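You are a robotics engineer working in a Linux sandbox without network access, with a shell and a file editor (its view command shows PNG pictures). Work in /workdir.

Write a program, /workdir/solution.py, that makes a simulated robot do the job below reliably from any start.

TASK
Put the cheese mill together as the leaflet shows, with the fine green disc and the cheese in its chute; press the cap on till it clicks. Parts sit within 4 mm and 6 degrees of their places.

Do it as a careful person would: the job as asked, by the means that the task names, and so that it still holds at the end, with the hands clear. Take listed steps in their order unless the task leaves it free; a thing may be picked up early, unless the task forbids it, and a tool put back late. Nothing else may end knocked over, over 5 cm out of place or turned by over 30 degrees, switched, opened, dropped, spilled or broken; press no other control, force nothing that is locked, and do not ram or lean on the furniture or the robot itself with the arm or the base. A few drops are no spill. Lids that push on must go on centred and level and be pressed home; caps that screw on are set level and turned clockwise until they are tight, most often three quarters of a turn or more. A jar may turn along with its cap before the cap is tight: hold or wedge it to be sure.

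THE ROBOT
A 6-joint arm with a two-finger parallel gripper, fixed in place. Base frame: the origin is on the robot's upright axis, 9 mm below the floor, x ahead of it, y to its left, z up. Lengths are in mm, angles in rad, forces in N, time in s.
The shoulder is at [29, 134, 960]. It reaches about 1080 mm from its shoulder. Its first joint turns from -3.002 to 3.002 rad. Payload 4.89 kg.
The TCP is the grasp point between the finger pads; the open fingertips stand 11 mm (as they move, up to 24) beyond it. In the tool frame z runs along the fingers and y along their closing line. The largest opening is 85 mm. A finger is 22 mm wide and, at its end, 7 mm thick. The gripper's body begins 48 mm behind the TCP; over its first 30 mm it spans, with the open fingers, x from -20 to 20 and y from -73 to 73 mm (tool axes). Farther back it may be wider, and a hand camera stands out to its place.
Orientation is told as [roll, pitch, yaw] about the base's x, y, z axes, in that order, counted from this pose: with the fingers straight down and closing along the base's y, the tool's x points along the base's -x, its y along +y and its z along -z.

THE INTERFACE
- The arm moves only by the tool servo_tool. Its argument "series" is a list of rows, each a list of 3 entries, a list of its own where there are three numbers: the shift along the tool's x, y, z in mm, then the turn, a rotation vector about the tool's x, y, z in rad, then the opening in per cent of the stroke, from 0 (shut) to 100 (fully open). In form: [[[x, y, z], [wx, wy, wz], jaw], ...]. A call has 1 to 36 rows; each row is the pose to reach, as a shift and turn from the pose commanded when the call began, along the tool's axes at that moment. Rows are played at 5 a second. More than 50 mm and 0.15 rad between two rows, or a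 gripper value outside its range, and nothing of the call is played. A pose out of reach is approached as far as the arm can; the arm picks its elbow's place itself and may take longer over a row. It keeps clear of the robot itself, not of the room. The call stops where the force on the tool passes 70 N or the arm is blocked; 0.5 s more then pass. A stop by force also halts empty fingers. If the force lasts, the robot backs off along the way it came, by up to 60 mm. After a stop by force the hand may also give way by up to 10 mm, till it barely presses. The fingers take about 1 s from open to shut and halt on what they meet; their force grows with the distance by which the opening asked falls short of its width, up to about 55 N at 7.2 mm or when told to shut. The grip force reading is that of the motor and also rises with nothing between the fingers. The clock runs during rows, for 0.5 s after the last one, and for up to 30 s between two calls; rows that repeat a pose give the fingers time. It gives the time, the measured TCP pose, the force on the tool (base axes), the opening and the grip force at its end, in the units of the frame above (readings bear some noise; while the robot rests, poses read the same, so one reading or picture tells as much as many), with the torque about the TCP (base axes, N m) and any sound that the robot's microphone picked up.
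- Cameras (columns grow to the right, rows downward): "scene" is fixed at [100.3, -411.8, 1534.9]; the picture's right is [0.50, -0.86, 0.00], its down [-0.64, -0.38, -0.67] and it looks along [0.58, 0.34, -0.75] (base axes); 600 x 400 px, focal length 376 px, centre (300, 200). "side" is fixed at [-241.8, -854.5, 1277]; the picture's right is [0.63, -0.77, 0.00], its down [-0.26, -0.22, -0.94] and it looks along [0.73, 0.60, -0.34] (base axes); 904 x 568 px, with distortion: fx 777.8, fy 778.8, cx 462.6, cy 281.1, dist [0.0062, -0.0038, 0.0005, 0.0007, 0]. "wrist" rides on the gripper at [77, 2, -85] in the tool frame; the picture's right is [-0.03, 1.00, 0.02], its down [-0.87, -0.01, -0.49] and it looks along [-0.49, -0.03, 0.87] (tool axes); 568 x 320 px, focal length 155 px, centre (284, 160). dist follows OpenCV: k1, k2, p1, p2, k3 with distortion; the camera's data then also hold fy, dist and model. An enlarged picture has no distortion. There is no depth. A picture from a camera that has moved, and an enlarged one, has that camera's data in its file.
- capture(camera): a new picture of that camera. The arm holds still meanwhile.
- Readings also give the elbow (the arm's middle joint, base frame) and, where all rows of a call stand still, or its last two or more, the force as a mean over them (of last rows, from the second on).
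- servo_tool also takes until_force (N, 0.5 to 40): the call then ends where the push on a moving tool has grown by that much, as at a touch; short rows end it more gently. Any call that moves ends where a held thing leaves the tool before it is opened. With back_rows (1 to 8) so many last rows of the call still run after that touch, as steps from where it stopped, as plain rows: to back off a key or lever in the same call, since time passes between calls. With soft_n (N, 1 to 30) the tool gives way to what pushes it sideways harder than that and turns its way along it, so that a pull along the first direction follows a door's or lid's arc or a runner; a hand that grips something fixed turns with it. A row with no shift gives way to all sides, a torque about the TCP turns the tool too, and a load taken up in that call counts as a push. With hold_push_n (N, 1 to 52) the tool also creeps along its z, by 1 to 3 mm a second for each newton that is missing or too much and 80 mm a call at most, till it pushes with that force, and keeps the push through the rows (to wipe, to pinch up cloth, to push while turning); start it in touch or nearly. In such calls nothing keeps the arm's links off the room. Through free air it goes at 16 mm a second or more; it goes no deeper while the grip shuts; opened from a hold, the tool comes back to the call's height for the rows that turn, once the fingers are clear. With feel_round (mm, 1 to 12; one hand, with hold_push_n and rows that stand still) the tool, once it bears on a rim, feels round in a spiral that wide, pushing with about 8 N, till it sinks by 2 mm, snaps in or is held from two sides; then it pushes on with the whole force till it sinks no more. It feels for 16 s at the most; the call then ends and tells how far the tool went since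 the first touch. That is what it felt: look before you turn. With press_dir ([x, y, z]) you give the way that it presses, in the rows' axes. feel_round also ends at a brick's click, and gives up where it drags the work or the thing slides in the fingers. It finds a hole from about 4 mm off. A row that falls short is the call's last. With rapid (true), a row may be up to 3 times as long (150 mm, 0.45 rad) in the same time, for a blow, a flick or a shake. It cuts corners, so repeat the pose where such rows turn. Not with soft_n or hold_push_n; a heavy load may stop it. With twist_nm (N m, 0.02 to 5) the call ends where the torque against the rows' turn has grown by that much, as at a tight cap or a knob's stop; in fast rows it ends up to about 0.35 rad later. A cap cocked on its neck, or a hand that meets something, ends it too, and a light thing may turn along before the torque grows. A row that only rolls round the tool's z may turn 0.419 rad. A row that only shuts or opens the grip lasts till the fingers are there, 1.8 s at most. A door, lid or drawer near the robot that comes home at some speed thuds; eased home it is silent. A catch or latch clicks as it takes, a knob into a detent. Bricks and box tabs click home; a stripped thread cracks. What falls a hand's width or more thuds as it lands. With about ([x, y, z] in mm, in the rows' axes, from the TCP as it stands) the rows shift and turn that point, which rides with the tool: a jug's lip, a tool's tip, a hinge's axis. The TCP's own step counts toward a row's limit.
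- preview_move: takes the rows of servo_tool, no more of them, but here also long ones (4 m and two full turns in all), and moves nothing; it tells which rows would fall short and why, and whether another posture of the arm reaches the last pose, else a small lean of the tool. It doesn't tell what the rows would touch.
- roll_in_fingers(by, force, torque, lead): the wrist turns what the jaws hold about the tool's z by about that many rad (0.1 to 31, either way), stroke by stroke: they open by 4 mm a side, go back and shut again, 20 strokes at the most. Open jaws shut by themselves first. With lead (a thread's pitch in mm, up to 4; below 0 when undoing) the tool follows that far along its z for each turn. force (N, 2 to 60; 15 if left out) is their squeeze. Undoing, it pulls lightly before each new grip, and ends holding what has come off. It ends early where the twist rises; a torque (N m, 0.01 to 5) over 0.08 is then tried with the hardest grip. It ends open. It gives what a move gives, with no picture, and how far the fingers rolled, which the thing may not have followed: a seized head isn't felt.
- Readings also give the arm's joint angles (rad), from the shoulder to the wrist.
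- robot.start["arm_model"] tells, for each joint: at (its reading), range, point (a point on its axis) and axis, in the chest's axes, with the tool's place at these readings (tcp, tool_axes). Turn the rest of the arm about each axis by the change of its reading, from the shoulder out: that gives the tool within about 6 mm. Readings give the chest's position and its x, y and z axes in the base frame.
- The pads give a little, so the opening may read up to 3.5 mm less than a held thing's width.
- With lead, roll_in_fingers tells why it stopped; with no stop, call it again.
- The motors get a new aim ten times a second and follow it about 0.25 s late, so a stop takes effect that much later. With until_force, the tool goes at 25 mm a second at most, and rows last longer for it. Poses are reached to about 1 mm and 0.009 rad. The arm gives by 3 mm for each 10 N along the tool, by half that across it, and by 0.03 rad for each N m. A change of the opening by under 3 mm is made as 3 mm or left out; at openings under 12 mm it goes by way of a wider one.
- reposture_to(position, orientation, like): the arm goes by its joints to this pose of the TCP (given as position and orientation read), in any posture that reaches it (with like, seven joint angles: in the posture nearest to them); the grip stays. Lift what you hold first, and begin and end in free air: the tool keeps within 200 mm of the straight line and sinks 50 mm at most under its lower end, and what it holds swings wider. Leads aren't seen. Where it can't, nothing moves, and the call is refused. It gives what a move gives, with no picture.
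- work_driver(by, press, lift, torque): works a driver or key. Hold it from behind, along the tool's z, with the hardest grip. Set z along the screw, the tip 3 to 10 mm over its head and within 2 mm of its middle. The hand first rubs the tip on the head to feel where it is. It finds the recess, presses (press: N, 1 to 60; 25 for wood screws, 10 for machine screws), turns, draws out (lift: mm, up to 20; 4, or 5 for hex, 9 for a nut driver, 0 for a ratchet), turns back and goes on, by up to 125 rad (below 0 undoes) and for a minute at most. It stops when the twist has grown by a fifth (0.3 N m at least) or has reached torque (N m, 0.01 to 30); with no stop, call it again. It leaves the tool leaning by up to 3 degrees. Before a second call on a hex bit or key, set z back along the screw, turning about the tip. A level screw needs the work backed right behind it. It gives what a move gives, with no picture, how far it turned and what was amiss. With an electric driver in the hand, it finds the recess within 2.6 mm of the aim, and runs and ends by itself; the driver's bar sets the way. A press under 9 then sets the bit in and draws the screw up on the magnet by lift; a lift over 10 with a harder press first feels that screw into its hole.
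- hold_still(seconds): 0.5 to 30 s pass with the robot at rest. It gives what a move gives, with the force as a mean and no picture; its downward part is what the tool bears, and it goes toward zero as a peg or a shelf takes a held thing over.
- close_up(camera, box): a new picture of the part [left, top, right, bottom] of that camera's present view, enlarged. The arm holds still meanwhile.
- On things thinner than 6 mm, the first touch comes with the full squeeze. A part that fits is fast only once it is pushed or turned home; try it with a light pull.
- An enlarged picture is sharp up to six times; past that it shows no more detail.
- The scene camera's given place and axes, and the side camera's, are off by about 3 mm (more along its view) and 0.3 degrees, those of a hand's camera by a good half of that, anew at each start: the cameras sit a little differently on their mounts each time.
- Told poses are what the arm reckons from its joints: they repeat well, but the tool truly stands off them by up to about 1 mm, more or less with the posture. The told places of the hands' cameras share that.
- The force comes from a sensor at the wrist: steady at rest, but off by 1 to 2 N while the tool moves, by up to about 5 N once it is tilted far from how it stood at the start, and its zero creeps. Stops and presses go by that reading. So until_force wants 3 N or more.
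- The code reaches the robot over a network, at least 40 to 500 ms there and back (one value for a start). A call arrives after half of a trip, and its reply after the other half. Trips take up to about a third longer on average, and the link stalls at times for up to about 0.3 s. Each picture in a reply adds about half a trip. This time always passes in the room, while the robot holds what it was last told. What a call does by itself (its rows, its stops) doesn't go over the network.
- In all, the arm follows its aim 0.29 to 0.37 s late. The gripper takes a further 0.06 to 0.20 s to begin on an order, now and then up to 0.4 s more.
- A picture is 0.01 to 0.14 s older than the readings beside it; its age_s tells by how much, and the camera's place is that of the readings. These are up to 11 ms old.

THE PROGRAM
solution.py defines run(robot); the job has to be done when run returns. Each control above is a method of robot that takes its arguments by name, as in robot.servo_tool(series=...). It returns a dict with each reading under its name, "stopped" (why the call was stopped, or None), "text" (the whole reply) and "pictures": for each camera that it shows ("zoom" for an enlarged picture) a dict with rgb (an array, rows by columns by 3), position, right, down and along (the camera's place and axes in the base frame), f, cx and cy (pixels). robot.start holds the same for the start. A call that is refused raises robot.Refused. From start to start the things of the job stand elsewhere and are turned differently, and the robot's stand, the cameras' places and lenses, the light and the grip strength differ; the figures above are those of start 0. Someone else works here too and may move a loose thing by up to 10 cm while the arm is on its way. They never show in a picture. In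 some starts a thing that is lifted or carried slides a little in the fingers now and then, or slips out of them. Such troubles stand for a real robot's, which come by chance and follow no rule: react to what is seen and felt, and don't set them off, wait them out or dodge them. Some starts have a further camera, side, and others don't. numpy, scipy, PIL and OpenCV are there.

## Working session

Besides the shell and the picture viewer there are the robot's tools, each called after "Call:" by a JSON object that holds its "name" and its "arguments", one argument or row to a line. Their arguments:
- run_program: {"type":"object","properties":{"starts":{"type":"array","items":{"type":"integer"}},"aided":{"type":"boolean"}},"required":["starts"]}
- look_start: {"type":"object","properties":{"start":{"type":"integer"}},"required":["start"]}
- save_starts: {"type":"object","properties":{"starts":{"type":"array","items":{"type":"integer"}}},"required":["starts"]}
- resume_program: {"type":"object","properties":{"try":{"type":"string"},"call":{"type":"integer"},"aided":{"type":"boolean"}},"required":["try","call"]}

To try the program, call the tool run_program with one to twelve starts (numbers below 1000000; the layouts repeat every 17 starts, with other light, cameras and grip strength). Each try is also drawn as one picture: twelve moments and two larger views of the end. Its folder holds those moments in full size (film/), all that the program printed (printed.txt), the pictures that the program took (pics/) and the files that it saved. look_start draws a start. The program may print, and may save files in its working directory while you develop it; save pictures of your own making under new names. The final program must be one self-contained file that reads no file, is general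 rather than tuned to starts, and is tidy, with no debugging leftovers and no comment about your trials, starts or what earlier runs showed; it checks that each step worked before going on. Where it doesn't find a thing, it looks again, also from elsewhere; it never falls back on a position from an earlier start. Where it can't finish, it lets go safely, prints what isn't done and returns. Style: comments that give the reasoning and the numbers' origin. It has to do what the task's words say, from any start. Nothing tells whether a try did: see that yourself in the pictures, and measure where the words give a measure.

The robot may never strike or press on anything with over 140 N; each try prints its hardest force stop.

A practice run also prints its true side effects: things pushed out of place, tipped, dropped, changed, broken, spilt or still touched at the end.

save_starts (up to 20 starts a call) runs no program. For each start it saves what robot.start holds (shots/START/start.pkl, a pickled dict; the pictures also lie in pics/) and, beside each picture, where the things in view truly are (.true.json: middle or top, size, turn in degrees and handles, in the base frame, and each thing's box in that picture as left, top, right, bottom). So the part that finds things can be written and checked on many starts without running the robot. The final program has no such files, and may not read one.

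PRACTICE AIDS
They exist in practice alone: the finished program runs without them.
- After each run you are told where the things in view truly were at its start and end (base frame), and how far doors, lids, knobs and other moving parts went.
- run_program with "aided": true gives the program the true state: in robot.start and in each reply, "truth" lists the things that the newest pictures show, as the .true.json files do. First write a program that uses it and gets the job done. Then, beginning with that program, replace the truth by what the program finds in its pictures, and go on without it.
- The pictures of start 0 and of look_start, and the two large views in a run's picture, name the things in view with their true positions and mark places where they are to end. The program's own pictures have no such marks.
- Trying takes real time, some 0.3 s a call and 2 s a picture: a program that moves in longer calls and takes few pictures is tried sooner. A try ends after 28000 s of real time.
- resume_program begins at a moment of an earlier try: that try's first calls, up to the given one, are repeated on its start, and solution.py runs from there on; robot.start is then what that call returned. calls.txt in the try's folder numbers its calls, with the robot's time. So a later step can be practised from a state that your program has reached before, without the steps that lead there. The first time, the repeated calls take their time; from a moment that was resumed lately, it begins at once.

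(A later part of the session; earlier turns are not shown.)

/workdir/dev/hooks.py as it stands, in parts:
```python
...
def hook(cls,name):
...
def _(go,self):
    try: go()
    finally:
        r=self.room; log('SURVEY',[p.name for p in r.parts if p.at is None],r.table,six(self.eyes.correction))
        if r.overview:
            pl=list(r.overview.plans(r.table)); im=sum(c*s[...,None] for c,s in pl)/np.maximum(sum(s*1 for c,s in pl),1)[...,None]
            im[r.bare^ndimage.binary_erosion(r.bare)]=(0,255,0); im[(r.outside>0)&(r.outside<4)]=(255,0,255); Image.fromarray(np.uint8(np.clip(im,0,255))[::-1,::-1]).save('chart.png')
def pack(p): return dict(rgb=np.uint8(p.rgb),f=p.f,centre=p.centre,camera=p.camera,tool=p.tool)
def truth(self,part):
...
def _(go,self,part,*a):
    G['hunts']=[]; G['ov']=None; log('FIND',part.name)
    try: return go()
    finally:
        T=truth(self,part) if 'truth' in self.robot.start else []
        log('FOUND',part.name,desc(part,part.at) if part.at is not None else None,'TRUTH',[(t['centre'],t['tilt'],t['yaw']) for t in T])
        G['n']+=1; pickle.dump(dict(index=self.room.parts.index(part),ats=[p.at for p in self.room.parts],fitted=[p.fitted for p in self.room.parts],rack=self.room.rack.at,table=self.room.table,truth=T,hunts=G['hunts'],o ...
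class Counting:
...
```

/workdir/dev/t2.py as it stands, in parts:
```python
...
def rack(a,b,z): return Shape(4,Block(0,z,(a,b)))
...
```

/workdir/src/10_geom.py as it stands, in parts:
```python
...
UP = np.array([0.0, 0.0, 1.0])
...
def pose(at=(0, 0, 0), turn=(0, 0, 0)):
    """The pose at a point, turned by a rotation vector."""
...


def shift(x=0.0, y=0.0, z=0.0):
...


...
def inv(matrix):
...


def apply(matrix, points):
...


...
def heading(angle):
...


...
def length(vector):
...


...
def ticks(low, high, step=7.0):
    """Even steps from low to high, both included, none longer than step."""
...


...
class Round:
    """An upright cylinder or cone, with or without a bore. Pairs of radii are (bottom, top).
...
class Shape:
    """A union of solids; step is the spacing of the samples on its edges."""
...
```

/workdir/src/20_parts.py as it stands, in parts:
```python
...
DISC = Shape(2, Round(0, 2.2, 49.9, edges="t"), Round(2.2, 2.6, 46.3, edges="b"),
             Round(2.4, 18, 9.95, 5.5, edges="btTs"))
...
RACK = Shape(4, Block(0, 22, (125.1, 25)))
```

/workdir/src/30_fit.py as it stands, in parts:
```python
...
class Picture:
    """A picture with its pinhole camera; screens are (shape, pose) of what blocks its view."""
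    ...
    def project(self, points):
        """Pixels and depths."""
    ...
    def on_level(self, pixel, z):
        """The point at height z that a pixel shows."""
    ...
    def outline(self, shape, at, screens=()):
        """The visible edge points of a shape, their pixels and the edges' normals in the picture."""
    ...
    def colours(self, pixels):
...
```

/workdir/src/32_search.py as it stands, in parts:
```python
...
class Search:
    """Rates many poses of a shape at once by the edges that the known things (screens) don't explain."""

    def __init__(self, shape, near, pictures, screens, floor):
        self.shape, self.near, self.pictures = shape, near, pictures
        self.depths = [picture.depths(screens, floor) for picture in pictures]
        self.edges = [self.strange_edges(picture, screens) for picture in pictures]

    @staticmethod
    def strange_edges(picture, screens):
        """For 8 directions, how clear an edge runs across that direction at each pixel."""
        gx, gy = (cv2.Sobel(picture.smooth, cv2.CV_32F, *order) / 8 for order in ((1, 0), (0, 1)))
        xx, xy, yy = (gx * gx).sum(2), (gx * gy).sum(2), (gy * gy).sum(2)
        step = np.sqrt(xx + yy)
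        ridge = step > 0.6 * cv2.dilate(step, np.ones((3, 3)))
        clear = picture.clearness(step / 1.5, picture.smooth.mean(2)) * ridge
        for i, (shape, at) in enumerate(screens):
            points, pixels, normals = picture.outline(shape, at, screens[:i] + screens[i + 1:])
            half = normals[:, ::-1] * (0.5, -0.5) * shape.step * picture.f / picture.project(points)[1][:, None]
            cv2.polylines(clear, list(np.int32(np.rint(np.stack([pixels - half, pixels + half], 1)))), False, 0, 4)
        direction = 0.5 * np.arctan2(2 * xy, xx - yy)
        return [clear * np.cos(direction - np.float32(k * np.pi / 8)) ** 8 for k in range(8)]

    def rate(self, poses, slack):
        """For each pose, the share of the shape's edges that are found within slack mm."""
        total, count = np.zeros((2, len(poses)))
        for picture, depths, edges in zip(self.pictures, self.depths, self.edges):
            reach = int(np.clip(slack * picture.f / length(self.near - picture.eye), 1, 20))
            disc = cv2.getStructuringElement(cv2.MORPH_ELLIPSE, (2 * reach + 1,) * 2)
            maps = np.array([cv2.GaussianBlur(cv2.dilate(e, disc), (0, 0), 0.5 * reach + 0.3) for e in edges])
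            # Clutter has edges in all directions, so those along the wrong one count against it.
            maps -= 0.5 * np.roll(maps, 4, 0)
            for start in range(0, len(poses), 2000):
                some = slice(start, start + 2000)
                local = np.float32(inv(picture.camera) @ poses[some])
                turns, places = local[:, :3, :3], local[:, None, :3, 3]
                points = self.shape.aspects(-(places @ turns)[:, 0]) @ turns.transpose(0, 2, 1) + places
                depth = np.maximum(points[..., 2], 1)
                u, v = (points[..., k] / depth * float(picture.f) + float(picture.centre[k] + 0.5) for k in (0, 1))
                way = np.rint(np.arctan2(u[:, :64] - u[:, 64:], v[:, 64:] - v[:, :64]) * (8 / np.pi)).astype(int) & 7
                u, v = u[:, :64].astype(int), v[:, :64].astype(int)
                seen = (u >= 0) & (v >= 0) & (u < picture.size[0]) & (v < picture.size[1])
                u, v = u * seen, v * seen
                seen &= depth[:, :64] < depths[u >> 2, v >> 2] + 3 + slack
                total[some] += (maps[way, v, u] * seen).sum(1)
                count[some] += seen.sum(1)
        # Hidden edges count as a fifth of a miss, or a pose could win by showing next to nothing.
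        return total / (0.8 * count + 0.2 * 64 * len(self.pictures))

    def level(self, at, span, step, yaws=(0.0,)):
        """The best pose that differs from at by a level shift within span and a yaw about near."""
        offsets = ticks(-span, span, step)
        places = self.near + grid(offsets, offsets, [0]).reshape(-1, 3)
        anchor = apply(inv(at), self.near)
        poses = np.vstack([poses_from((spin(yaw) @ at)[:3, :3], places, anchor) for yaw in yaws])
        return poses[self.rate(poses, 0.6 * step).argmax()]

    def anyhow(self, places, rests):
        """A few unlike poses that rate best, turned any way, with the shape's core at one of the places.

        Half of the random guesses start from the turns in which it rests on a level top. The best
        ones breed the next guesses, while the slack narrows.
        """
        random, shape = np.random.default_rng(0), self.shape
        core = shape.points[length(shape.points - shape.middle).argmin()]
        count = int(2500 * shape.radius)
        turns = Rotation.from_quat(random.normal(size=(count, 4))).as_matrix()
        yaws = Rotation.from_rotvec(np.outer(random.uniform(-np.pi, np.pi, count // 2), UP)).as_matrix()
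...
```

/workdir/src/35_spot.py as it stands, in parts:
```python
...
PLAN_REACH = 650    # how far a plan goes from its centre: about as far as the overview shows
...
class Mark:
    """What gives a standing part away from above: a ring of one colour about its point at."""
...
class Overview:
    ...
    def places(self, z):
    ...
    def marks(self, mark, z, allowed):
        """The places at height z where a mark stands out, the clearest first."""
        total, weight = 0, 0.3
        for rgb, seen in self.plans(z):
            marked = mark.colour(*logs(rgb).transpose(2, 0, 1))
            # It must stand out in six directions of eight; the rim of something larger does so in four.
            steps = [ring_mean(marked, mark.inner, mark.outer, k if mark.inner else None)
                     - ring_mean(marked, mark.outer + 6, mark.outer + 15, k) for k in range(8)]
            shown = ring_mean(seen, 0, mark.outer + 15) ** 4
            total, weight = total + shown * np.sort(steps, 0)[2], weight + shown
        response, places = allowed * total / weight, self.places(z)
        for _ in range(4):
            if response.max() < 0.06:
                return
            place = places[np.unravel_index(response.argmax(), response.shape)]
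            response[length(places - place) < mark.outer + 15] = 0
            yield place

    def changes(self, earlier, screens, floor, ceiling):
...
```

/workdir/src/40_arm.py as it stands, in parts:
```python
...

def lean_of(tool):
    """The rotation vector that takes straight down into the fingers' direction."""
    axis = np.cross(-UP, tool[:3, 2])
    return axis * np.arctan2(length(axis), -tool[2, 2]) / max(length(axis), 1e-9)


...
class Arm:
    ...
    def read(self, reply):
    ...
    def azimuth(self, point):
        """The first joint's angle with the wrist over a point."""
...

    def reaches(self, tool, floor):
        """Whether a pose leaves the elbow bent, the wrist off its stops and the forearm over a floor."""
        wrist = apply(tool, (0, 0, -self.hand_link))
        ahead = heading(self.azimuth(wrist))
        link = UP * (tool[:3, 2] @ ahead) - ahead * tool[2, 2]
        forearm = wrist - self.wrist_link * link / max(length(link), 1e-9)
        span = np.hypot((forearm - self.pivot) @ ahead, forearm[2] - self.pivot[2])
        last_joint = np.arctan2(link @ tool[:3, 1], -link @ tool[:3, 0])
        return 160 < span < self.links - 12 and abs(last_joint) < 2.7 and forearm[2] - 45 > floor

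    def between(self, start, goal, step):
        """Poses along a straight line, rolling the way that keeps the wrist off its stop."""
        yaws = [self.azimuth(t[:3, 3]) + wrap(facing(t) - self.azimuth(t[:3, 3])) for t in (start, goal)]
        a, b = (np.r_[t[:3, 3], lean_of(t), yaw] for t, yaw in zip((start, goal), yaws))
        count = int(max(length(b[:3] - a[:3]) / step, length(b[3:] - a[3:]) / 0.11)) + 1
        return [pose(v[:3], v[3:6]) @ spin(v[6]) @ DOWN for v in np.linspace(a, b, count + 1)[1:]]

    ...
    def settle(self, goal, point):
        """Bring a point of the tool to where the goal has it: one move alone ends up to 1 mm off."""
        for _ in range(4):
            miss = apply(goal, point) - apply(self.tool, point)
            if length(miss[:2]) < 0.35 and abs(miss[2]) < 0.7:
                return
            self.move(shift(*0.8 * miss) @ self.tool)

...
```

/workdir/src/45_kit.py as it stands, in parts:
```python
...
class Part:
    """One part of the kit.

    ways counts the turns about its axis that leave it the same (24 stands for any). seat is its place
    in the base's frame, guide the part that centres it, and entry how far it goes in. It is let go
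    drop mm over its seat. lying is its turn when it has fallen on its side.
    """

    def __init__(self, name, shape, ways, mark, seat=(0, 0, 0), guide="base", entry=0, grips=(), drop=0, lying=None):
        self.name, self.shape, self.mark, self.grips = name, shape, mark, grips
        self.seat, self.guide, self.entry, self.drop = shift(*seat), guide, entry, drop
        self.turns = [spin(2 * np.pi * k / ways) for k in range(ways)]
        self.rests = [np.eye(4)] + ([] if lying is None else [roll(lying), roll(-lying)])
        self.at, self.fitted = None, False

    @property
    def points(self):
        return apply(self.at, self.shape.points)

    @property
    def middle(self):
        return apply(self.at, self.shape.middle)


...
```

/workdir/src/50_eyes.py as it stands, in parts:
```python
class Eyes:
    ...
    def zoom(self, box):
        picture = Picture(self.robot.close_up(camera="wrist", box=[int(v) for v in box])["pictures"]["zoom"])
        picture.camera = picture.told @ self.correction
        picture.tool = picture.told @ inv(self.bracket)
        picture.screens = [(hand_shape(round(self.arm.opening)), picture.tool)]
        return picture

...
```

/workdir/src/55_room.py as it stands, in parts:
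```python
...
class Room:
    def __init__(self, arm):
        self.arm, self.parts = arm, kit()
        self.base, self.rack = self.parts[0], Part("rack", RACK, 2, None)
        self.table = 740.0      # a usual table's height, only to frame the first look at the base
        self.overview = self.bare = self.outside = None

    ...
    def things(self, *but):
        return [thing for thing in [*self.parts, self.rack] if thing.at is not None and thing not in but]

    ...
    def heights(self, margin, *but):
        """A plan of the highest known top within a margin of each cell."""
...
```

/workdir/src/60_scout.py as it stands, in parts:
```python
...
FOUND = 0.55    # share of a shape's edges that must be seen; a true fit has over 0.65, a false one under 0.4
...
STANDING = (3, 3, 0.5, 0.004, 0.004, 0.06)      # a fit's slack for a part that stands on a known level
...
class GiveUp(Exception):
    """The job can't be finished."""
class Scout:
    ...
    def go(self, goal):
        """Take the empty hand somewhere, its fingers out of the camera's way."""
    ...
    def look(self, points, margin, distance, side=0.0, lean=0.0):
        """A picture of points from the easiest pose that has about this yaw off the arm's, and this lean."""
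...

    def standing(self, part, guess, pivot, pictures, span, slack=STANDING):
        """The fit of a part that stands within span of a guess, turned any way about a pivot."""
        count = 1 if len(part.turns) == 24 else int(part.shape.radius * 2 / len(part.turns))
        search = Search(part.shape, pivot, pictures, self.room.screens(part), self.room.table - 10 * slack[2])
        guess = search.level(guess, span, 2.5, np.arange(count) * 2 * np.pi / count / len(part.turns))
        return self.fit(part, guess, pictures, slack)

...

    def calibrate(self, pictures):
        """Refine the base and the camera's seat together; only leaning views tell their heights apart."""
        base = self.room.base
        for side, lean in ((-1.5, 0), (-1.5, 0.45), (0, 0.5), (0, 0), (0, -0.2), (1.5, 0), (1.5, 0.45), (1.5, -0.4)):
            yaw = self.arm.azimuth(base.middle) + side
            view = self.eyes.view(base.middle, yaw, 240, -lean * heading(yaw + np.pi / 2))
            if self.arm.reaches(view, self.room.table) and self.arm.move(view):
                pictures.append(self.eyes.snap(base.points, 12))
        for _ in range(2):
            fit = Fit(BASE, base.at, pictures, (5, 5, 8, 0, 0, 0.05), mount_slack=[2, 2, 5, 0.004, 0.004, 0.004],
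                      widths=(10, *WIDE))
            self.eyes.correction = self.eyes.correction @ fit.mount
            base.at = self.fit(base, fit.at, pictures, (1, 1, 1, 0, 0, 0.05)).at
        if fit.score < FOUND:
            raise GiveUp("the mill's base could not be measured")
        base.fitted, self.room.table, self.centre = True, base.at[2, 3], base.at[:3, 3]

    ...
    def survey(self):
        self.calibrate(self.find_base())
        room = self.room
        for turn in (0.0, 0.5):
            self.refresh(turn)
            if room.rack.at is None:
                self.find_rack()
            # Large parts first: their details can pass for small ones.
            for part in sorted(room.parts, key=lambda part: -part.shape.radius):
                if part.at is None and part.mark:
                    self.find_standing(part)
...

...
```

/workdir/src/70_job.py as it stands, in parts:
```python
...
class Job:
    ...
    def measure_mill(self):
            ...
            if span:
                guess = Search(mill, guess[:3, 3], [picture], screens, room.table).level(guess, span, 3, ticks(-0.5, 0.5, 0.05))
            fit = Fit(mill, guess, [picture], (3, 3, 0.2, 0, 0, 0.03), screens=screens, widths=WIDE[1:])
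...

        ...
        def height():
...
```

View /workdir/pics/a.png

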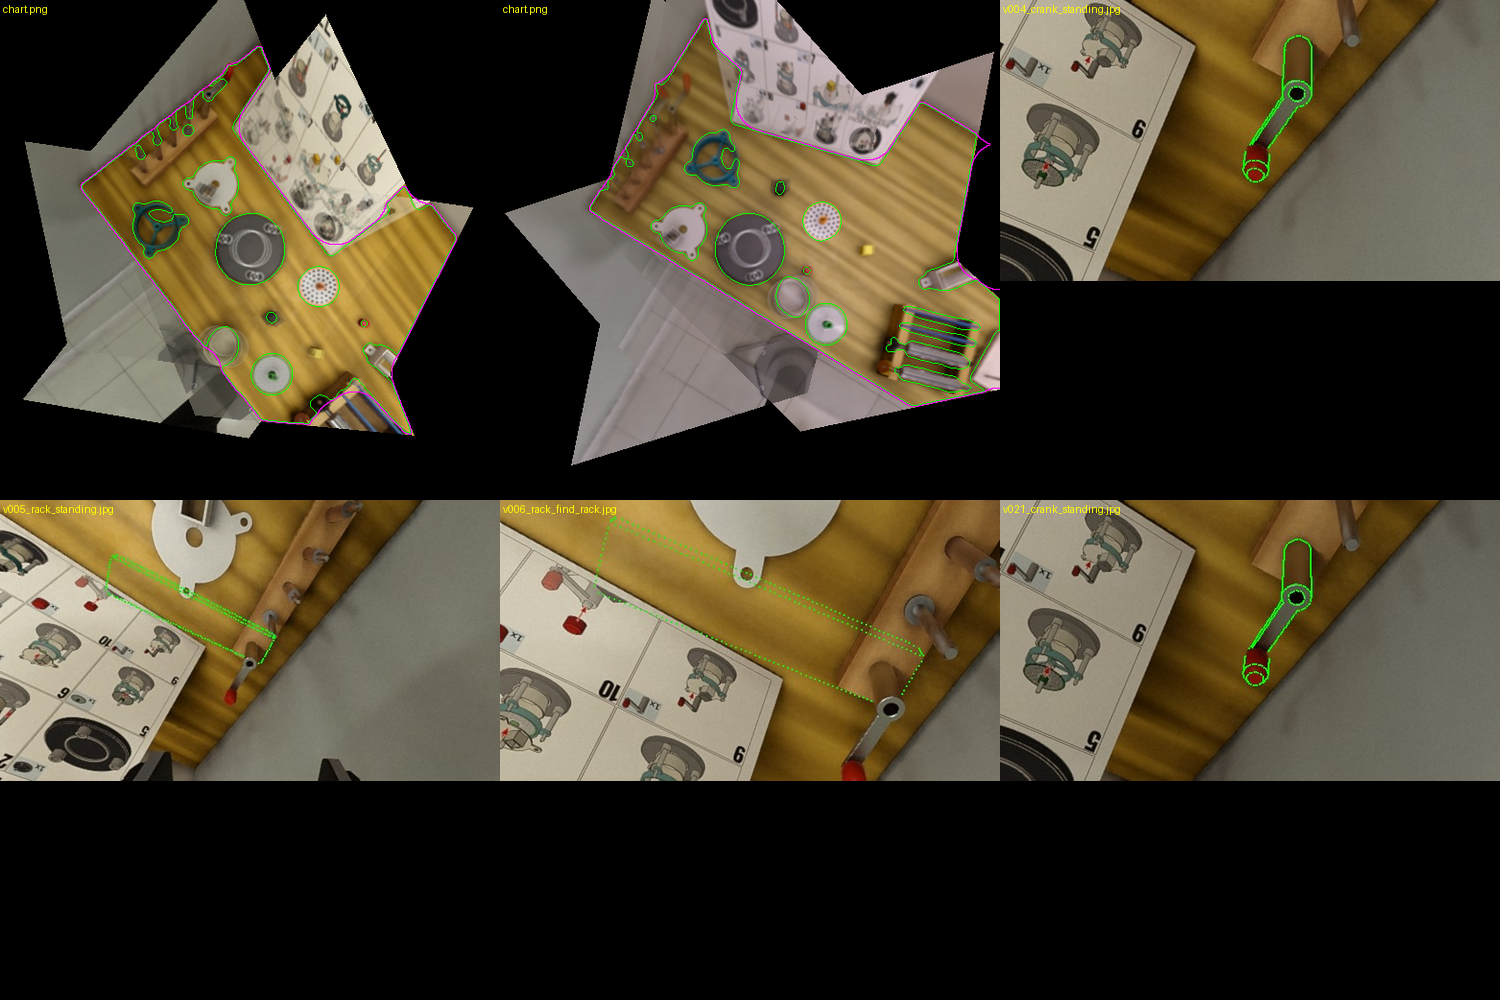

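```bash
cd /workdir && cat > dev/ed.py <<'E'
def sub(f,*pairs):
    f='/workdir/'+f; s=open(f).read()
    for a,b in zip(pairs[::2],pairs[1::2]):
        assert s.count(a)>=1,(f,a); s=s.replace(a,b)
    open(f,'w').write(s)
def span(f,a,b,new):
    f='/workdir/'+f; s=open(f).read(); i=s.index(a); j=s.index(b,i+1) if b else len(s); open(f,'w').write(s[:i]+new+s[j:])
E
python3 - <<'E'
exec(open('/workdir/dev/ed.py').read())
sub('src/40_arm.py','def lean_of(tool):','''def rod(a, b, radius):
    """The shape and pose of a cylinder between two points."""
    turn = Rotation.align_vectors([b - a], [UP])[0].as_rotvec()
    return Shape(5, Round(0, length(b - a), radius)), pose(a, turn)


def lean_of(tool):''')
span('src/40_arm.py','    def reaches','    def between','''    def forearm(self, tool):
        """The level way that the arm points, the way of the wrist's first link, and where that begins."""
        wrist = apply(tool, (0, 0, -self.hand_link))
        ahead = heading(self.azimuth(wrist))
        link = UP * (tool[:3, 2] @ ahead) - ahead * tool[2, 2]
        return ahead, link, wrist - self.wrist_link * link / max(length(link), 1e-9)

    def reaches(self, tool, floor):
        """Whether a pose leaves the elbow bent, the wrist off its stops and the forearm over a floor."""
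        ahead, link, end = self.forearm(tool)
        span = np.hypot((end - self.pivot) @ ahead, end[2] - self.pivot[2])
        last_joint = np.arctan2(link @ tool[:3, 1], -link @ tool[:3, 0])
        return 160 < span < self.links - 12 and abs(last_joint) < 2.7 and end[2] - 45 > floor

    def screens(self):
        """What of the arm may stand in the way of the hand's camera."""
        ahead, link, end = self.forearm(self.tool)
        left = np.cross(UP, ahead)
        return [rod(end - 60 * link, end + 60 * link, 44), rod(end, end - 190 * left, 44),
                rod(end - 127 * left, np.array(self.reply["elbow"]), 48)]

''')
sub('src/50_eyes.py','picture.tool)]','picture.tool), *self.arm.screens()]')
sub('src/35_spot.py','shown * np.sort(steps, 0)[2]','shown * np.sort(steps, 0)[:4 if mark.inner else 2].mean(0)',
 '# It must stand out in six directions of eight; the rim of something larger does so in four.','# The directions in which it stands out least count: a bar or a rim stands out in the others.',
 '"""The places at height z where a mark stands out, the clearest first."""','"""The places at height z where a mark stands out, and by how much, the clearest first."""',
 '''        for _ in range(4):
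            if response.max() < 0.06:''','''        for _ in range(12):
            if response.max() < 0.02:''',
 '''            response[length(places - place) < mark.outer + 15] = 0
            yield place
''','''            yield place, response.max()
            response[length(places - place) < mark.outer + 15] = 0
''')
sub('src/32_search.py','''        """The best pose that differs from at by a level shift within span and a yaw about near."""''','''        """The best pose, and its rating, of those shifted level within span and yawed about a pivot."""''',
 'def level(self, at, span, step, yaws=(0.0,)):','def level(self, at, pivot, span, step, yaws):','places = self.near + grid','places = pivot + grid','apply(inv(at), self.near)','apply(inv(at), pivot)',
 '        return poses[self.rate(poses, 0.6 * step).argmax()]','        ratings = self.rate(poses, 0.6 * step)\n        return poses[ratings.argmax()], ratings.max()')
sub('src/70_job.py','''guess = Search(mill, guess[:3, 3], [picture], screens, room.table).level(guess, span, 3, ticks(-0.5, 0.5, 0.05))''','''search = Search(mill, guess[:3, 3], [picture], screens, room.table)
                guess = search.level(guess, guess[:3, 3], span, 3, ticks(-0.5, 0.5, 0.05))[0]''')
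sub('src/45_kit.py','''    @property
    def points''','''    def yaws(self, step):
        """The unlike yaws, so close together that the part's rim moves by a step from one to the next."""
        return [0.0] if len(self.turns) == 24 else ticks(0, 2 * np.pi / len(self.turns), step / self.shape.radius)[1:]

    @property
    def points''')
sub('src/55_room.py','Part("rack", RACK, 2, None)','Part("rack", RACK, 1, None)\n        self.spare = Part("coarse disc", DISC, 24, Mark("red", 0, 10, (0, 0, 12)))','[*self.parts, self.rack]','[*self.parts, self.rack, self.spare]')
span('src/60_scout.py','    def standing','    def calibrate','''    @staticmethod
    def believable(part, fit, pictures):
        """Whether a fit rests on enough edges; the two discs differ only in colour."""
        if fit.score < FOUND or fit.count < 45:
            return False
        hub = apply(fit.at, [8 * heading(angle) + 18 * UP for angle in range(6)])
        red, green, _ = np.median([picture.colours(picture.project(hub)[0]) for picture in pictures], (0, 1, 2))
        return part.shape is not DISC or (green > red) == (part.name == "green disc")

    def standing(self, part, guess, pivot, pictures, span, slack=STANDING):
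        """The fit of a part that stands within span of a guess, turned any way about a pivot."""
        search = Search(part.shape, pivot, pictures, self.room.screens(part), self.room.table - 10 * slack[2])
        return self.fit(part, search.level(guess, pivot, span, 2.5, part.yaws(3))[0], pictures, slack)

    def marks(self, part, foot):
        """Where the overview shows a part's mark on the open table, ranked by colour and outline."""
        room, mark = self.room, part.mark
        allowed = (room.outside < 30) & (room.heights(5, part) <= room.table)
        search = Search(part.shape, self.centre, room.overview.pictures, room.screens(part), room.table)
        rated = [(min(colour, 0.4) + search.level(shift(*place - mark.at), place, 16, 4, part.yaws(8))[1], place)
                 for place, colour in room.overview.marks(mark, room.table + foot + mark.at[2], allowed)]
        return [place for _, place in sorted(rated, key=lambda item: -item[0])[:4]]

    def find_standing(self, part, foot=0.0, slack=STANDING):
        """Look at a part's marks from 430 mm, which keeps the hand over the leaflets; true if it is found."""
        for place in self.marks(part, foot):
            reach = length((part.shape.points - part.mark.at)[:, :2]).max()
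            pictures = self.look(np.array([place, place - UP * part.mark.at]), reach + 20, 430)
            if pictures:
                fit = self.standing(part, shift(*place - part.mark.at), place, pictures, 20, slack)
                if self.believable(part, fit, pictures):
                    part.at = fit.at
                    return True
        return False

    def find_base(self):
        """Find the base about where the scene camera looks, and with it the table's height."""
        base, scene = self.room.base, Picture(self.robot.start["pictures"]["scene"])
        for aside, higher in ((0, 0), (-0.3, 30), (0.3, -30)):
            centre = scene.on_level(scene.centre * (1, 1 + aside), self.room.table + higher)
            overview = self.overview(centre)
            near = length(overview.places(centre[2]) - centre) < 300
            for place, _ in list(overview.marks(base.mark, centre[2] + base.mark.at[2], near))[:4]:
                pictures = self.look(place[None], 110, 450)
                if pictures:
                    fit = self.standing(base, shift(*place - base.mark.at), place, pictures, 15, (10, 10, 20, 0, 0, 0.1))
                    if self.believable(base, fit, pictures):
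                        base.at, self.room.table = fit.at, fit.at[2, 3]
                        return pictures
        raise GiveUp("the mill's base was not found")

''')
sub('src/60_scout.py','sorted(room.parts, key=lambda part: -part.shape.radius)','sorted([*room.parts, room.spare], key=lambda part: -part.shape.radius)')
sub('dev/hooks.py',"def pack(p): return dict(rgb=np.uint8(p.rgb),f=p.f,centre=p.centre,camera=p.camera,tool=p.tool)",
"""def pack(p): return dict(rgb=np.uint8(p.rgb),f=p.f,centre=p.centre,camera=p.camera,tool=p.tool,rods=[(s.solids[0].z[1],s.solids[0].radius[0],at) for s,at in p.screens[1:]])
@hook(Room,'chart')
def _(go,self,ov):
    if 'first' not in G: G['first']=([pack(p) for p in ov.pictures],ov.corner+PLAN_REACH)
    go()""","        if r.overview:\n","        if r.overview:\n            pickle.dump(dict(ov=G['first'],ats=[p.at for p in r.parts],rack=r.rack.at,spare=r.spare.at,table=r.table),open('survey.pkl','wb'))\n",
"rack=self.room.rack.at,","rack=self.room.rack.at,spare=self.room.spare.at,")
E
dev/build.sh dev/hooks.py
```

```text
(no output)
```

Call:
{"name": "run_program", "arguments": {
  "starts": [1,6],
  "aided": true
}}

```text
start 1: the program ran to its end; ended at 1063 s after 431 calls; force stops 0; side effects: none; picture: runs/010_start1/film.png
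truly, at the start (base frame, mm): cheese mill base middle [624.0, -304.0, 762.0], turned -140.0 degrees; mill leg middle [819.0, -36.0, 807.0], turned 103.0 degrees; mill leg middle [852.0, -71.0, 807.0], turned 17.0 degrees; mill leg middle [885.0, -106.0, 807.0], turned 131.0 degrees; catch cup middle [387.0, -238.0, 767.0], turned -131.0 degrees; mill housing middle [685.0, -77.0, 754.0], turned -166.0 degrees; mill spindle middle [918.0, -141.0, 803.0], turned -131.0 degrees; fine shredding disc middle [301.0, -361.0, 752.0], turned 141.0 degrees; mill lid middle [803.0, -220.0, 761.0], turned -124.0 degrees; cheese cube middle [362.0, -471.0, 754.0], turned 80.0 degrees; cheese pusher middle [451.0, -358.0, 761.0], turned 125.0 degrees; mill crank middle [976.0, -204.0, 808.0], turned -47.0 degrees; spindle cap middle [436.0, -594.0, 752.0], turned -48.0 degrees; coarse shredding disc middle [530.0, -483.0, 752.0], turned -176.0 degrees; cheese mill leaflet middle [832.0, -461.0, 874.0], turned -143.0 degrees
truly, at the end (base frame, mm): cheese mill base middle [624.0, -304.0, 762.0], turned -140.0 degrees; mill leg middle [669.0, -358.0, 823.0], turned 85.0 degrees; mill leg middle [646.0, -238.0, 823.0], turned -2.0 degrees; mill leg middle [555.0, -314.0, 823.0], turned 97.0 degrees; catch cup middle [624.0, -305.0, 787.0], turned -91.0 degrees; mill housing middle [633.0, -314.0, 859.0], turned -140.0 degrees; mill spindle middle [625.0, -305.0, 898.0], turned -149.0 degrees; fine shredding disc middle [625.0, -305.0, 873.0], turned 178.0 degrees; mill lid middle [632.0, -314.0, 888.0], turned -140.0 degrees; cheese cube middle [603.0, -281.0, 877.0], turned 130.0 degrees; cheese pusher middle [604.0, -280.0, 906.0], turned 130.0 degrees; mill crank middle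 [604.0, -323.0, 925.0], turned -140.0 degrees; spindle cap middle [625.0, -305.0, 951.0], turned -9.0 degrees; cheese mill leaflet middle [832.0, -461.0, 874.0], turned -143.0 degrees; coarse shredding disc middle [530.0, -483.0, 752.0], turned -176.0 degrees; parts block middle [771.0, -156.0, 769.0], turned -98.0 degrees
The cheese mill is put together.

start 6: the program ran to its end; ended at 963 s after 439 calls; force stops 0; side effects: none; picture: runs/010_start6/film.png
truly, at the start (base frame, mm): cheese mill base middle [469.0, -322.0, 769.0], turned -158.0 degrees; mill leg middle [671.0, -49.0, 813.0], turned -102.0 degrees; mill leg middle [700.0, -88.0, 813.0], turned -20.0 degrees; mill leg middle [728.0, -126.0, 813.0], turned -50.0 degrees; catch cup middle [314.0, -303.0, 774.0], turned -142.0 degrees; mill housing middle [670.0, -276.0, 761.0], turned -128.0 degrees; mill spindle middle [756.0, -165.0, 810.0], turned -68.0 degrees; fine shredding disc middle [184.0, -339.0, 759.0], turned -160.0 degrees; mill lid middle [580.0, -139.0, 768.0], turned -127.0 degrees; cheese cube middle [366.0, -222.0, 761.0], turned -109.0 degrees; cheese pusher middle [341.0, -394.0, 768.0], turned 123.0 degrees; mill crank middle [806.0, -234.0, 815.0], turned -54.0 degrees; spindle cap middle [316.0, -587.0, 758.0], turned -48.0 degrees
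truly, at the end (base frame, mm): cheese mill base middle [469.0, -322.0, 769.0], turned -158.0 degrees; mill leg middle [495.0, -387.0, 829.0], turned -131.0 degrees; mill leg middle [510.0, -265.0, 829.0], turned -34.0 degrees; mill leg middle [400.0, -309.0, 829.0], turned -87.0 degrees; catch cup middle [469.0, -322.0, 794.0], turned -134.0 degrees; mill housing middle [473.0, -333.0, 866.0], turned -158.0 degrees; mill spindle middle [469.0, -322.0, 905.0], turned -97.0 degrees; fine shredding disc middle [469.0, -323.0, 880.0], turned -110.0 degrees; mill lid middle [474.0, -332.0, 895.0], turned -158.0 degrees; cheese cube middle [457.0, -291.0, 884.0], turned -72.0 degrees; cheese pusher middle [458.0, -291.0, 913.0], turned 112.0 degrees; mill crank middle [444.0, -332.0, 932.0], turned -157.0 degrees; spindle cap middle [469.0, -322.0, 958.0], turned -27.0 degrees; cheese mill leaflet middle [625.0, -550.0, 885.0], turned -143.0 degrees; coarse shredding disc middle [395.0, -509.0, 759.0], turned 169.0 degrees; parts block middle [625.0, -174.0, 776.0], turned -100.0 degrees
The cheese mill is put together.
```

```bash
cd /workdir; cut -c1-150 runs/010_start1/log.txt | head -70; echo; grep -e standing -e rack -e SURVEY -e PRINT runs/010_start6/log.txt | cut -c1-100 | head -30
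```

```text
  18 #8 fit standing base 0.95 634 mid [ 626.2 -302.5 761.5] tilt 0 yaw -140 v001
  47 #24 fit calibrate base 0.94 5681 [-0. 0. 0.] [ 0. 0. -0.] v002
  47 #24 fit calibrate base 0.94 5681 [-0. -0. 0.] [ 0. 0. -0.] v003
  74 #33 fit standing crank 0.81 339 mid [ 974.9 -203.8 809. ] tilt 3 yaw -47 v004
  78 #35 fit standing rack 0.79 188 mid [ 888.2 -109.5 753.5] tilt 0 yaw -47 v005
  81 #37 fit find_rack rack 0.75 210 mid [ 887.7 -109.3 753.6] tilt 0 yaw -47 v006
  81 #37 fit find_rack leg 0.82 110 mid [819.5 -36.1 806.2] tilt 0 yaw -47 v007
  81 #37 fit find_rack spindle 0.63 177 mid [821.8 -33.6 802.7] tilt 0 yaw -47 v008
  81 #37 fit find_rack leg 0.81 219 mid [852.3 -71.5 806.1] tilt 0 yaw -47 v009
  81 #37 fit find_rack spindle 0.63 258 mid [854.4 -69.7 802.6] tilt 1 yaw -47 v010
  81 #37 fit find_rack leg 0.82 219 mid [ 885. -106.6 806.1] tilt 0 yaw -47 v011
  81 #37 fit find_rack spindle 0.65 258 mid [ 887.5 -105.3 802.6] tilt 1 yaw -47 v012
  81 #37 fit find_rack spindle 0.89 259 mid [ 917.8 -141.8 802.6] tilt 0 yaw -47 v013
  88 #39 fit standing lid 0.94 611 mid [ 802.2 -220.5 760.3] tilt 0 yaw -124 v014
  95 #41 fit standing housing 0.90 781 mid [684.9 -77.1 753.6] tilt 0 yaw -166 v015
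 102 #43 fit standing cup 0.81 211 mid [ 386.9 -238. 767.8] tilt 1 yaw 0 v016
 107 #45 fit standing green disc 0.95 349 mid [ 301.1 -361.5 752. ] tilt 0 yaw -0 v017
 113 #47 fit standing coarse disc 0.93 349 mid [ 529.6 -482.7 751.7] tilt 0 yaw -0 v018
 118 #49 fit standing pusher 0.80 120 mid [ 451.4 -358.7 760.2] tilt 0 yaw 35 v019
 124 #51 fit standing cheese 0.79 126 mid [ 361.9 -471.3 753.6] tilt 0 yaw 80 v020
 129 #53 fit standing cap 0.89 103 mid [ 435.8 -594.9 750.9] tilt 0 yaw 0 v021
 129 #53 SURVEY [] 742.5291819487811 [-2.2 -0.9 -0.3] [-0. -0. -0.1]
 145 #59 PLAN leg seat mid [819.5 -36.1 806.2] tilt 0 yaw -17 grip [ 0. 0. 75.] w 14 lean 0 0 cost 0.4 0.0 cpu 0
 153 #61 fit pick leg 0.84 224 [-0.2 -0.2 -0.1] [-0.2 -0.1 -0.1] v022
 158 #63 fit pick leg 0.85 222 [ 0.2 0.1 -0.4] [ 0. -0. 0.] v023
 167 #67 hold True [-0. 0.2 0.1] [ 0.2 -0.4 0. ] 14.1 30.2 [0.93, 0.93, 0.93] v024
 174 #69 hold True [-0.2 0. 0.1] [-0.1 -0.1 -0. ] 14.1 31.1 [0.92, 0.92, 0.92] v025
 174 #70 mill True [ 0.1 0. -0.2] [0. 0. 0.] 0.93
 185 #73 stop sink [-0.4 0. 0.2] [ -0.1 0. 104.9] [ 0.6 -0.7 0.8] 13.7 row 28: the force on the tool changed by as
 200 #79 fit check_seat leg 0.90 464 [-0.3 -0.2 -0.4] [-0.1 0. 0. ] v026
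 215 #85 PLAN leg seat mid [852.3 -71.5 806.1] tilt 0 yaw -17 grip [ 0. 0. 75.] w 14 lean 0 0 cost 0.4 0.0 cpu 0
 223 #87 fit pick leg 0.86 224 [-0.4 0.2 0.1] [ 0. 0. -0.] v027
 228 #89 fit pick leg 0.87 222 [ 0.3 -0.1 -0.6] [ 0.1 -0.1 0. ] v028
 243 #97 hold True [-0.2 -0.5 0. ] [-0.2 -0.3 0. ] 13.7 29.4 [0.92, 0.92, 0.92] v029
 249 #99 hold True [-0.1 0. 0. ] [ 0.1 -0.2 0. ] 13.7 29.4 [0.88, 0.88, 0.83] v030
 249 #100 mill True [ 0.1 -0.1 0.2] [ 0. -0. 0.] 0.92
 266 #107 stop sink [-0.5 0.5 -0.3] [ -0.2 -0. 104.6] [ 0.8 -0.6 4.2] 13.7 row 28: the force on the tool changed by as
 283 #114 fit check_seat leg 0.88 468 [-0.4 -0.1 -0.5] [ 0. 0. -0.] v031
 297 #120 PLAN leg seat mid [ 885. -106.6 806.1] tilt 0 yaw -17 grip [ 0. 0. 75.] w 14 lean 0 0 cost 0.4 0.0 cpu 0
 305 #122 fit pick leg 0.83 224 [-0.3 0.1 0.1] [-0.1 0. -0. ] v032
 310 #124 fit pick leg 0.84 222 [ 0.3 0. -0.5] [ 0.1 -0.1 0. ] v033
 319 #128 hold True [-0.2 0.1 0. ] [-0.1 -0.4 0. ] 13.7 28.9 [0.91, 0.91, 0.85] v034
 328 #130 hold True [-0.1 -0.1 0.1] [ 0.1 -0.2 0. ] 13.7 29.0 [0.89, 0.89, 0.88] v035
 328 #131 mill True [-0.1 0.2 -0.1] [ 0. 0. -0.] 0.91
 340 #135 stop sink [-0. 0.7 -0.3] [ 0.1 -0.5 90.1] [ 0.5 -0.4 0. ] 13.7 row 28: the force on the tool changed by as
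 355 #141 fit check_seat leg 0.87 467 [ 0. -0.1 -0.5] [ 0. 0. -0.] v036
 369 #147 PLAN cup seat mid [ 386.9 -238. 767.8] tilt 1 yaw -90 grip [ 0. 46.9 55.3] w 4 lean 8 9 cost 0.8 0.4 cpu 0
 376 #149 fit pick cup 0.85 213 [-0.4 0.2 0.1] [-0.4 0. -0.4] v037
 379 #151 fit pick cup 0.88 200 [-0.1 -0.1 0.1] [-0.1 0. -0.1] v038
 388 #155 hold True [ 0.1 1.6 -0. ] [-0.2 -0.1 0.3] 5.3 47.1 [0.86, 0.86, 0.86] v039
 395 #157 hold True [ 0. 0. -0.1] [-0.1 0. 0. ] 5.3 46.6 [0.86, 0.86, 0.86] v040
 395 #158 mill True [ 0. -0.2 -0. ] [0. 0. 0.1] 0.88
 403 #161 stop sink [-0.3 0. 0.8] [ 0.2 -0.3 90. ] [ 0.5 0.3 -2.1] 5.3 row 11: the force on the tool changed by as
 417 #167 fit check_seat cup 0.84 479 [0.1 0.7 0.2] [ 0.3 0.1 -0. ] v041
 431 #173 PLAN housing seat mid [684.9 -77.1 753.6] tilt 0 yaw -166 grip [47.1 26.1 29. ] w 5 lean 0 0 cost 0.8 0.1 cpu 0
 438 #175 fit pick housing 0.87 716 [ 0.1 -0.2 0.1] [ 0. 0.1 -0. ] v042
 442 #177 fit pick housing 0.89 571 [-0.2 0.1 0.1] [ 0.1 -0. -0. ] v043
 456 #184 hold True [-0.1 -0.4 -0.1] [ 0. -0.2 -0.3] 4.6 45.0 [0.88, 0.88, 0.88] v044
 463 #186 hold True [ 0.1 -0.1 -0.1] [-0. 0.1 -0. ] 4.6 44.1 [0.87, 0.87, 0.87] v045
 463 #187 mill True [-0.1 0.3 -0. ] [0. 0. 0.] 0.88
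 490 #196 fit check_seat housing 0.91 1473 [ 0.2 0.3 -0.4] [0.1 0. 0.2] v046
 505 #202 PLAN spindle seat mid [ 917.8 -141.8 802.6] tilt 0 yaw -17 grip [ 0. 0. 84.5] w 10 lean 0 0 cost 0.3 0.0 cpu 0
 513 #204 fit pick spindle 0.85 257 [-0.4 0.2 0.8] [-0.2 -0.1 -0. ] v047
 517 #206 fit pick spindle 0.88 257 [ 0. -0.1 0. ] [ 0. -0. 0.] v048
 532 #214 hold True [ 0.2 0.5 -0. ] [ 0. -0.1 0. ] 9.9 29.7 [0.79, 0.79, 0.76] v049
 539 #216 hold True [-0. -0. -0.] [ 0.1 -0. -0. ] 9.9 30.0 [0.81, 0.81, 0.81] v050
 539 #217 mill True [-0. -0. 0.2] [0. 0. 0.] 0.86
 551 #221 stop sink [ 0.3 -0.3 0. ] [ -0. 0.1 105. ] [-0.7 -0.5 0.4] 9.9 row 25: the force on the tool changed by as
 566 #227 fit check_seat spindle 0.89 516 [ 0.1 0.1 -0.5] [-0. -0. 0.] v051
 581 #233 PLAN green disc seat mid [ 301.1 -361.5 752. ] tilt 0 yaw -75 grip [ 0. 0. 30.8] w 20 lean 0 0 cost 1.2 0.0 cpu 0

  17 #8 fit standing base 0.95 636 mid [ 468.9 -318.9 772.1] tilt 0 yaw -158 v001
  67 #33 fit standing crank 0.83 256 mid [ 807.1 -233.3 815.9] tilt 3 yaw -53 v004
  70 #35 fit standing rack 0.92 155 mid [ 729.8 -129. 760.4] tilt 0 yaw -53 v005
  72 #37 fit find_rack rack 0.79 210 mid [ 729.9 -129.2 760.6] tilt 0 yaw -54 v006
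  72 #37 fit find_rack leg 0.83 116 mid [670.5 -48.9 813.1] tilt 0 yaw -54 v007
  72 #37 fit find_rack spindle 0.60 190 mid [673.2 -46.6 809.6] tilt 0 yaw -53 v008
  72 #37 fit find_rack leg 0.86 219 mid [699.1 -87.5 813.1] tilt 0 yaw -53 v009
  72 #37 fit find_rack spindle 0.63 258 mid [701.9 -85.9 809.6] tilt 0 yaw -54 v010
  72 #37 fit find_rack leg 0.88 218 mid [ 727.7 -126.1 813.1] tilt 0 yaw -53 v011
  72 #37 fit find_rack spindle 0.65 258 mid [ 730.6 -125.2 809.6] tilt 0 yaw -54 v012
  72 #37 fit find_rack spindle 0.90 258 mid [ 756.6 -164.8 809.5] tilt 0 yaw -54 v013
  79 #39 fit standing lid 0.94 619 mid [ 579.6 -138.2 767.2] tilt 0 yaw -126 v014
  86 #41 fit standing housing 0.90 790 mid [ 669.9 -275.3 760.2] tilt 0 yaw -128 v015
  92 #43 fit standing cup 0.78 211 mid [ 314.4 -302.5 774.5] tilt 1 yaw 0 v016
  97 #45 fit standing green disc 0.93 349 mid [ 184.9 -337.9 758.6] tilt 0 yaw 0 v017
 102 #47 fit standing coarse disc 0.93 349 mid [ 394.9 -507.8 758.2] tilt 0 yaw -0 v018
 107 #49 fit standing pusher 0.86 145 mid [ 341. -392.9 767.4] tilt 0 yaw 34 v019
 112 #51 fit standing cheese 0.89 126 mid [ 365.7 -221.1 760.4] tilt 0 yaw 72 v020
 117 #53 fit standing cap 0.86 103 mid [ 316.3 -585.8 757.7] tilt 0 yaw 0 v021
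 117 #53 SURVEY [] 749.3371504796936 [-0.1 0.3 4.7] [ 0.1 -0. -0.4]
 963 #439 PRINT The cheese mill is put together.
```

```bash
cd /workdir && wc -l src/* dev/*.py && cat dev/build.sh && ls runs | tail -20 && nproc
```

```text
   280 src/10_geom.py
    39 src/20_parts.py
   151 src/30_fit.py
   100 src/32_search.py
   122 src/35_spot.py
   137 src/40_arm.py
    95 src/45_kit.py
    33 src/50_eyes.py
   120 src/55_room.py
   215 src/60_scout.py
   297 src/70_job.py
    18 dev/collect.py
     7 dev/ed.py
   135 dev/exp1.py
     9 dev/exp2.py
    91 dev/hooks.py
    35 dev/mini.py
    25 dev/t1.py
    58 dev/t2.py
    17 dev/t3.py
    24 dev/t4.py
    12 dev/t5.py
    16 dev/t6.py
     5 dev/t7.py
    84 dev/tools.py
  2125 total
#!/bin/bash
cd /workdir; cat src/*.py "$@" > solution.py; python3 -m py_compile solution.py
002_start0
003_start0
004_start0
005_start0
005_start1
005_start13
005_start16
005_start2
005_start6
006_start0
007_start0
007_start1
007_start2
007_start3
008_start1
009_start1
009_start4
010_start1
010_start6
2
```

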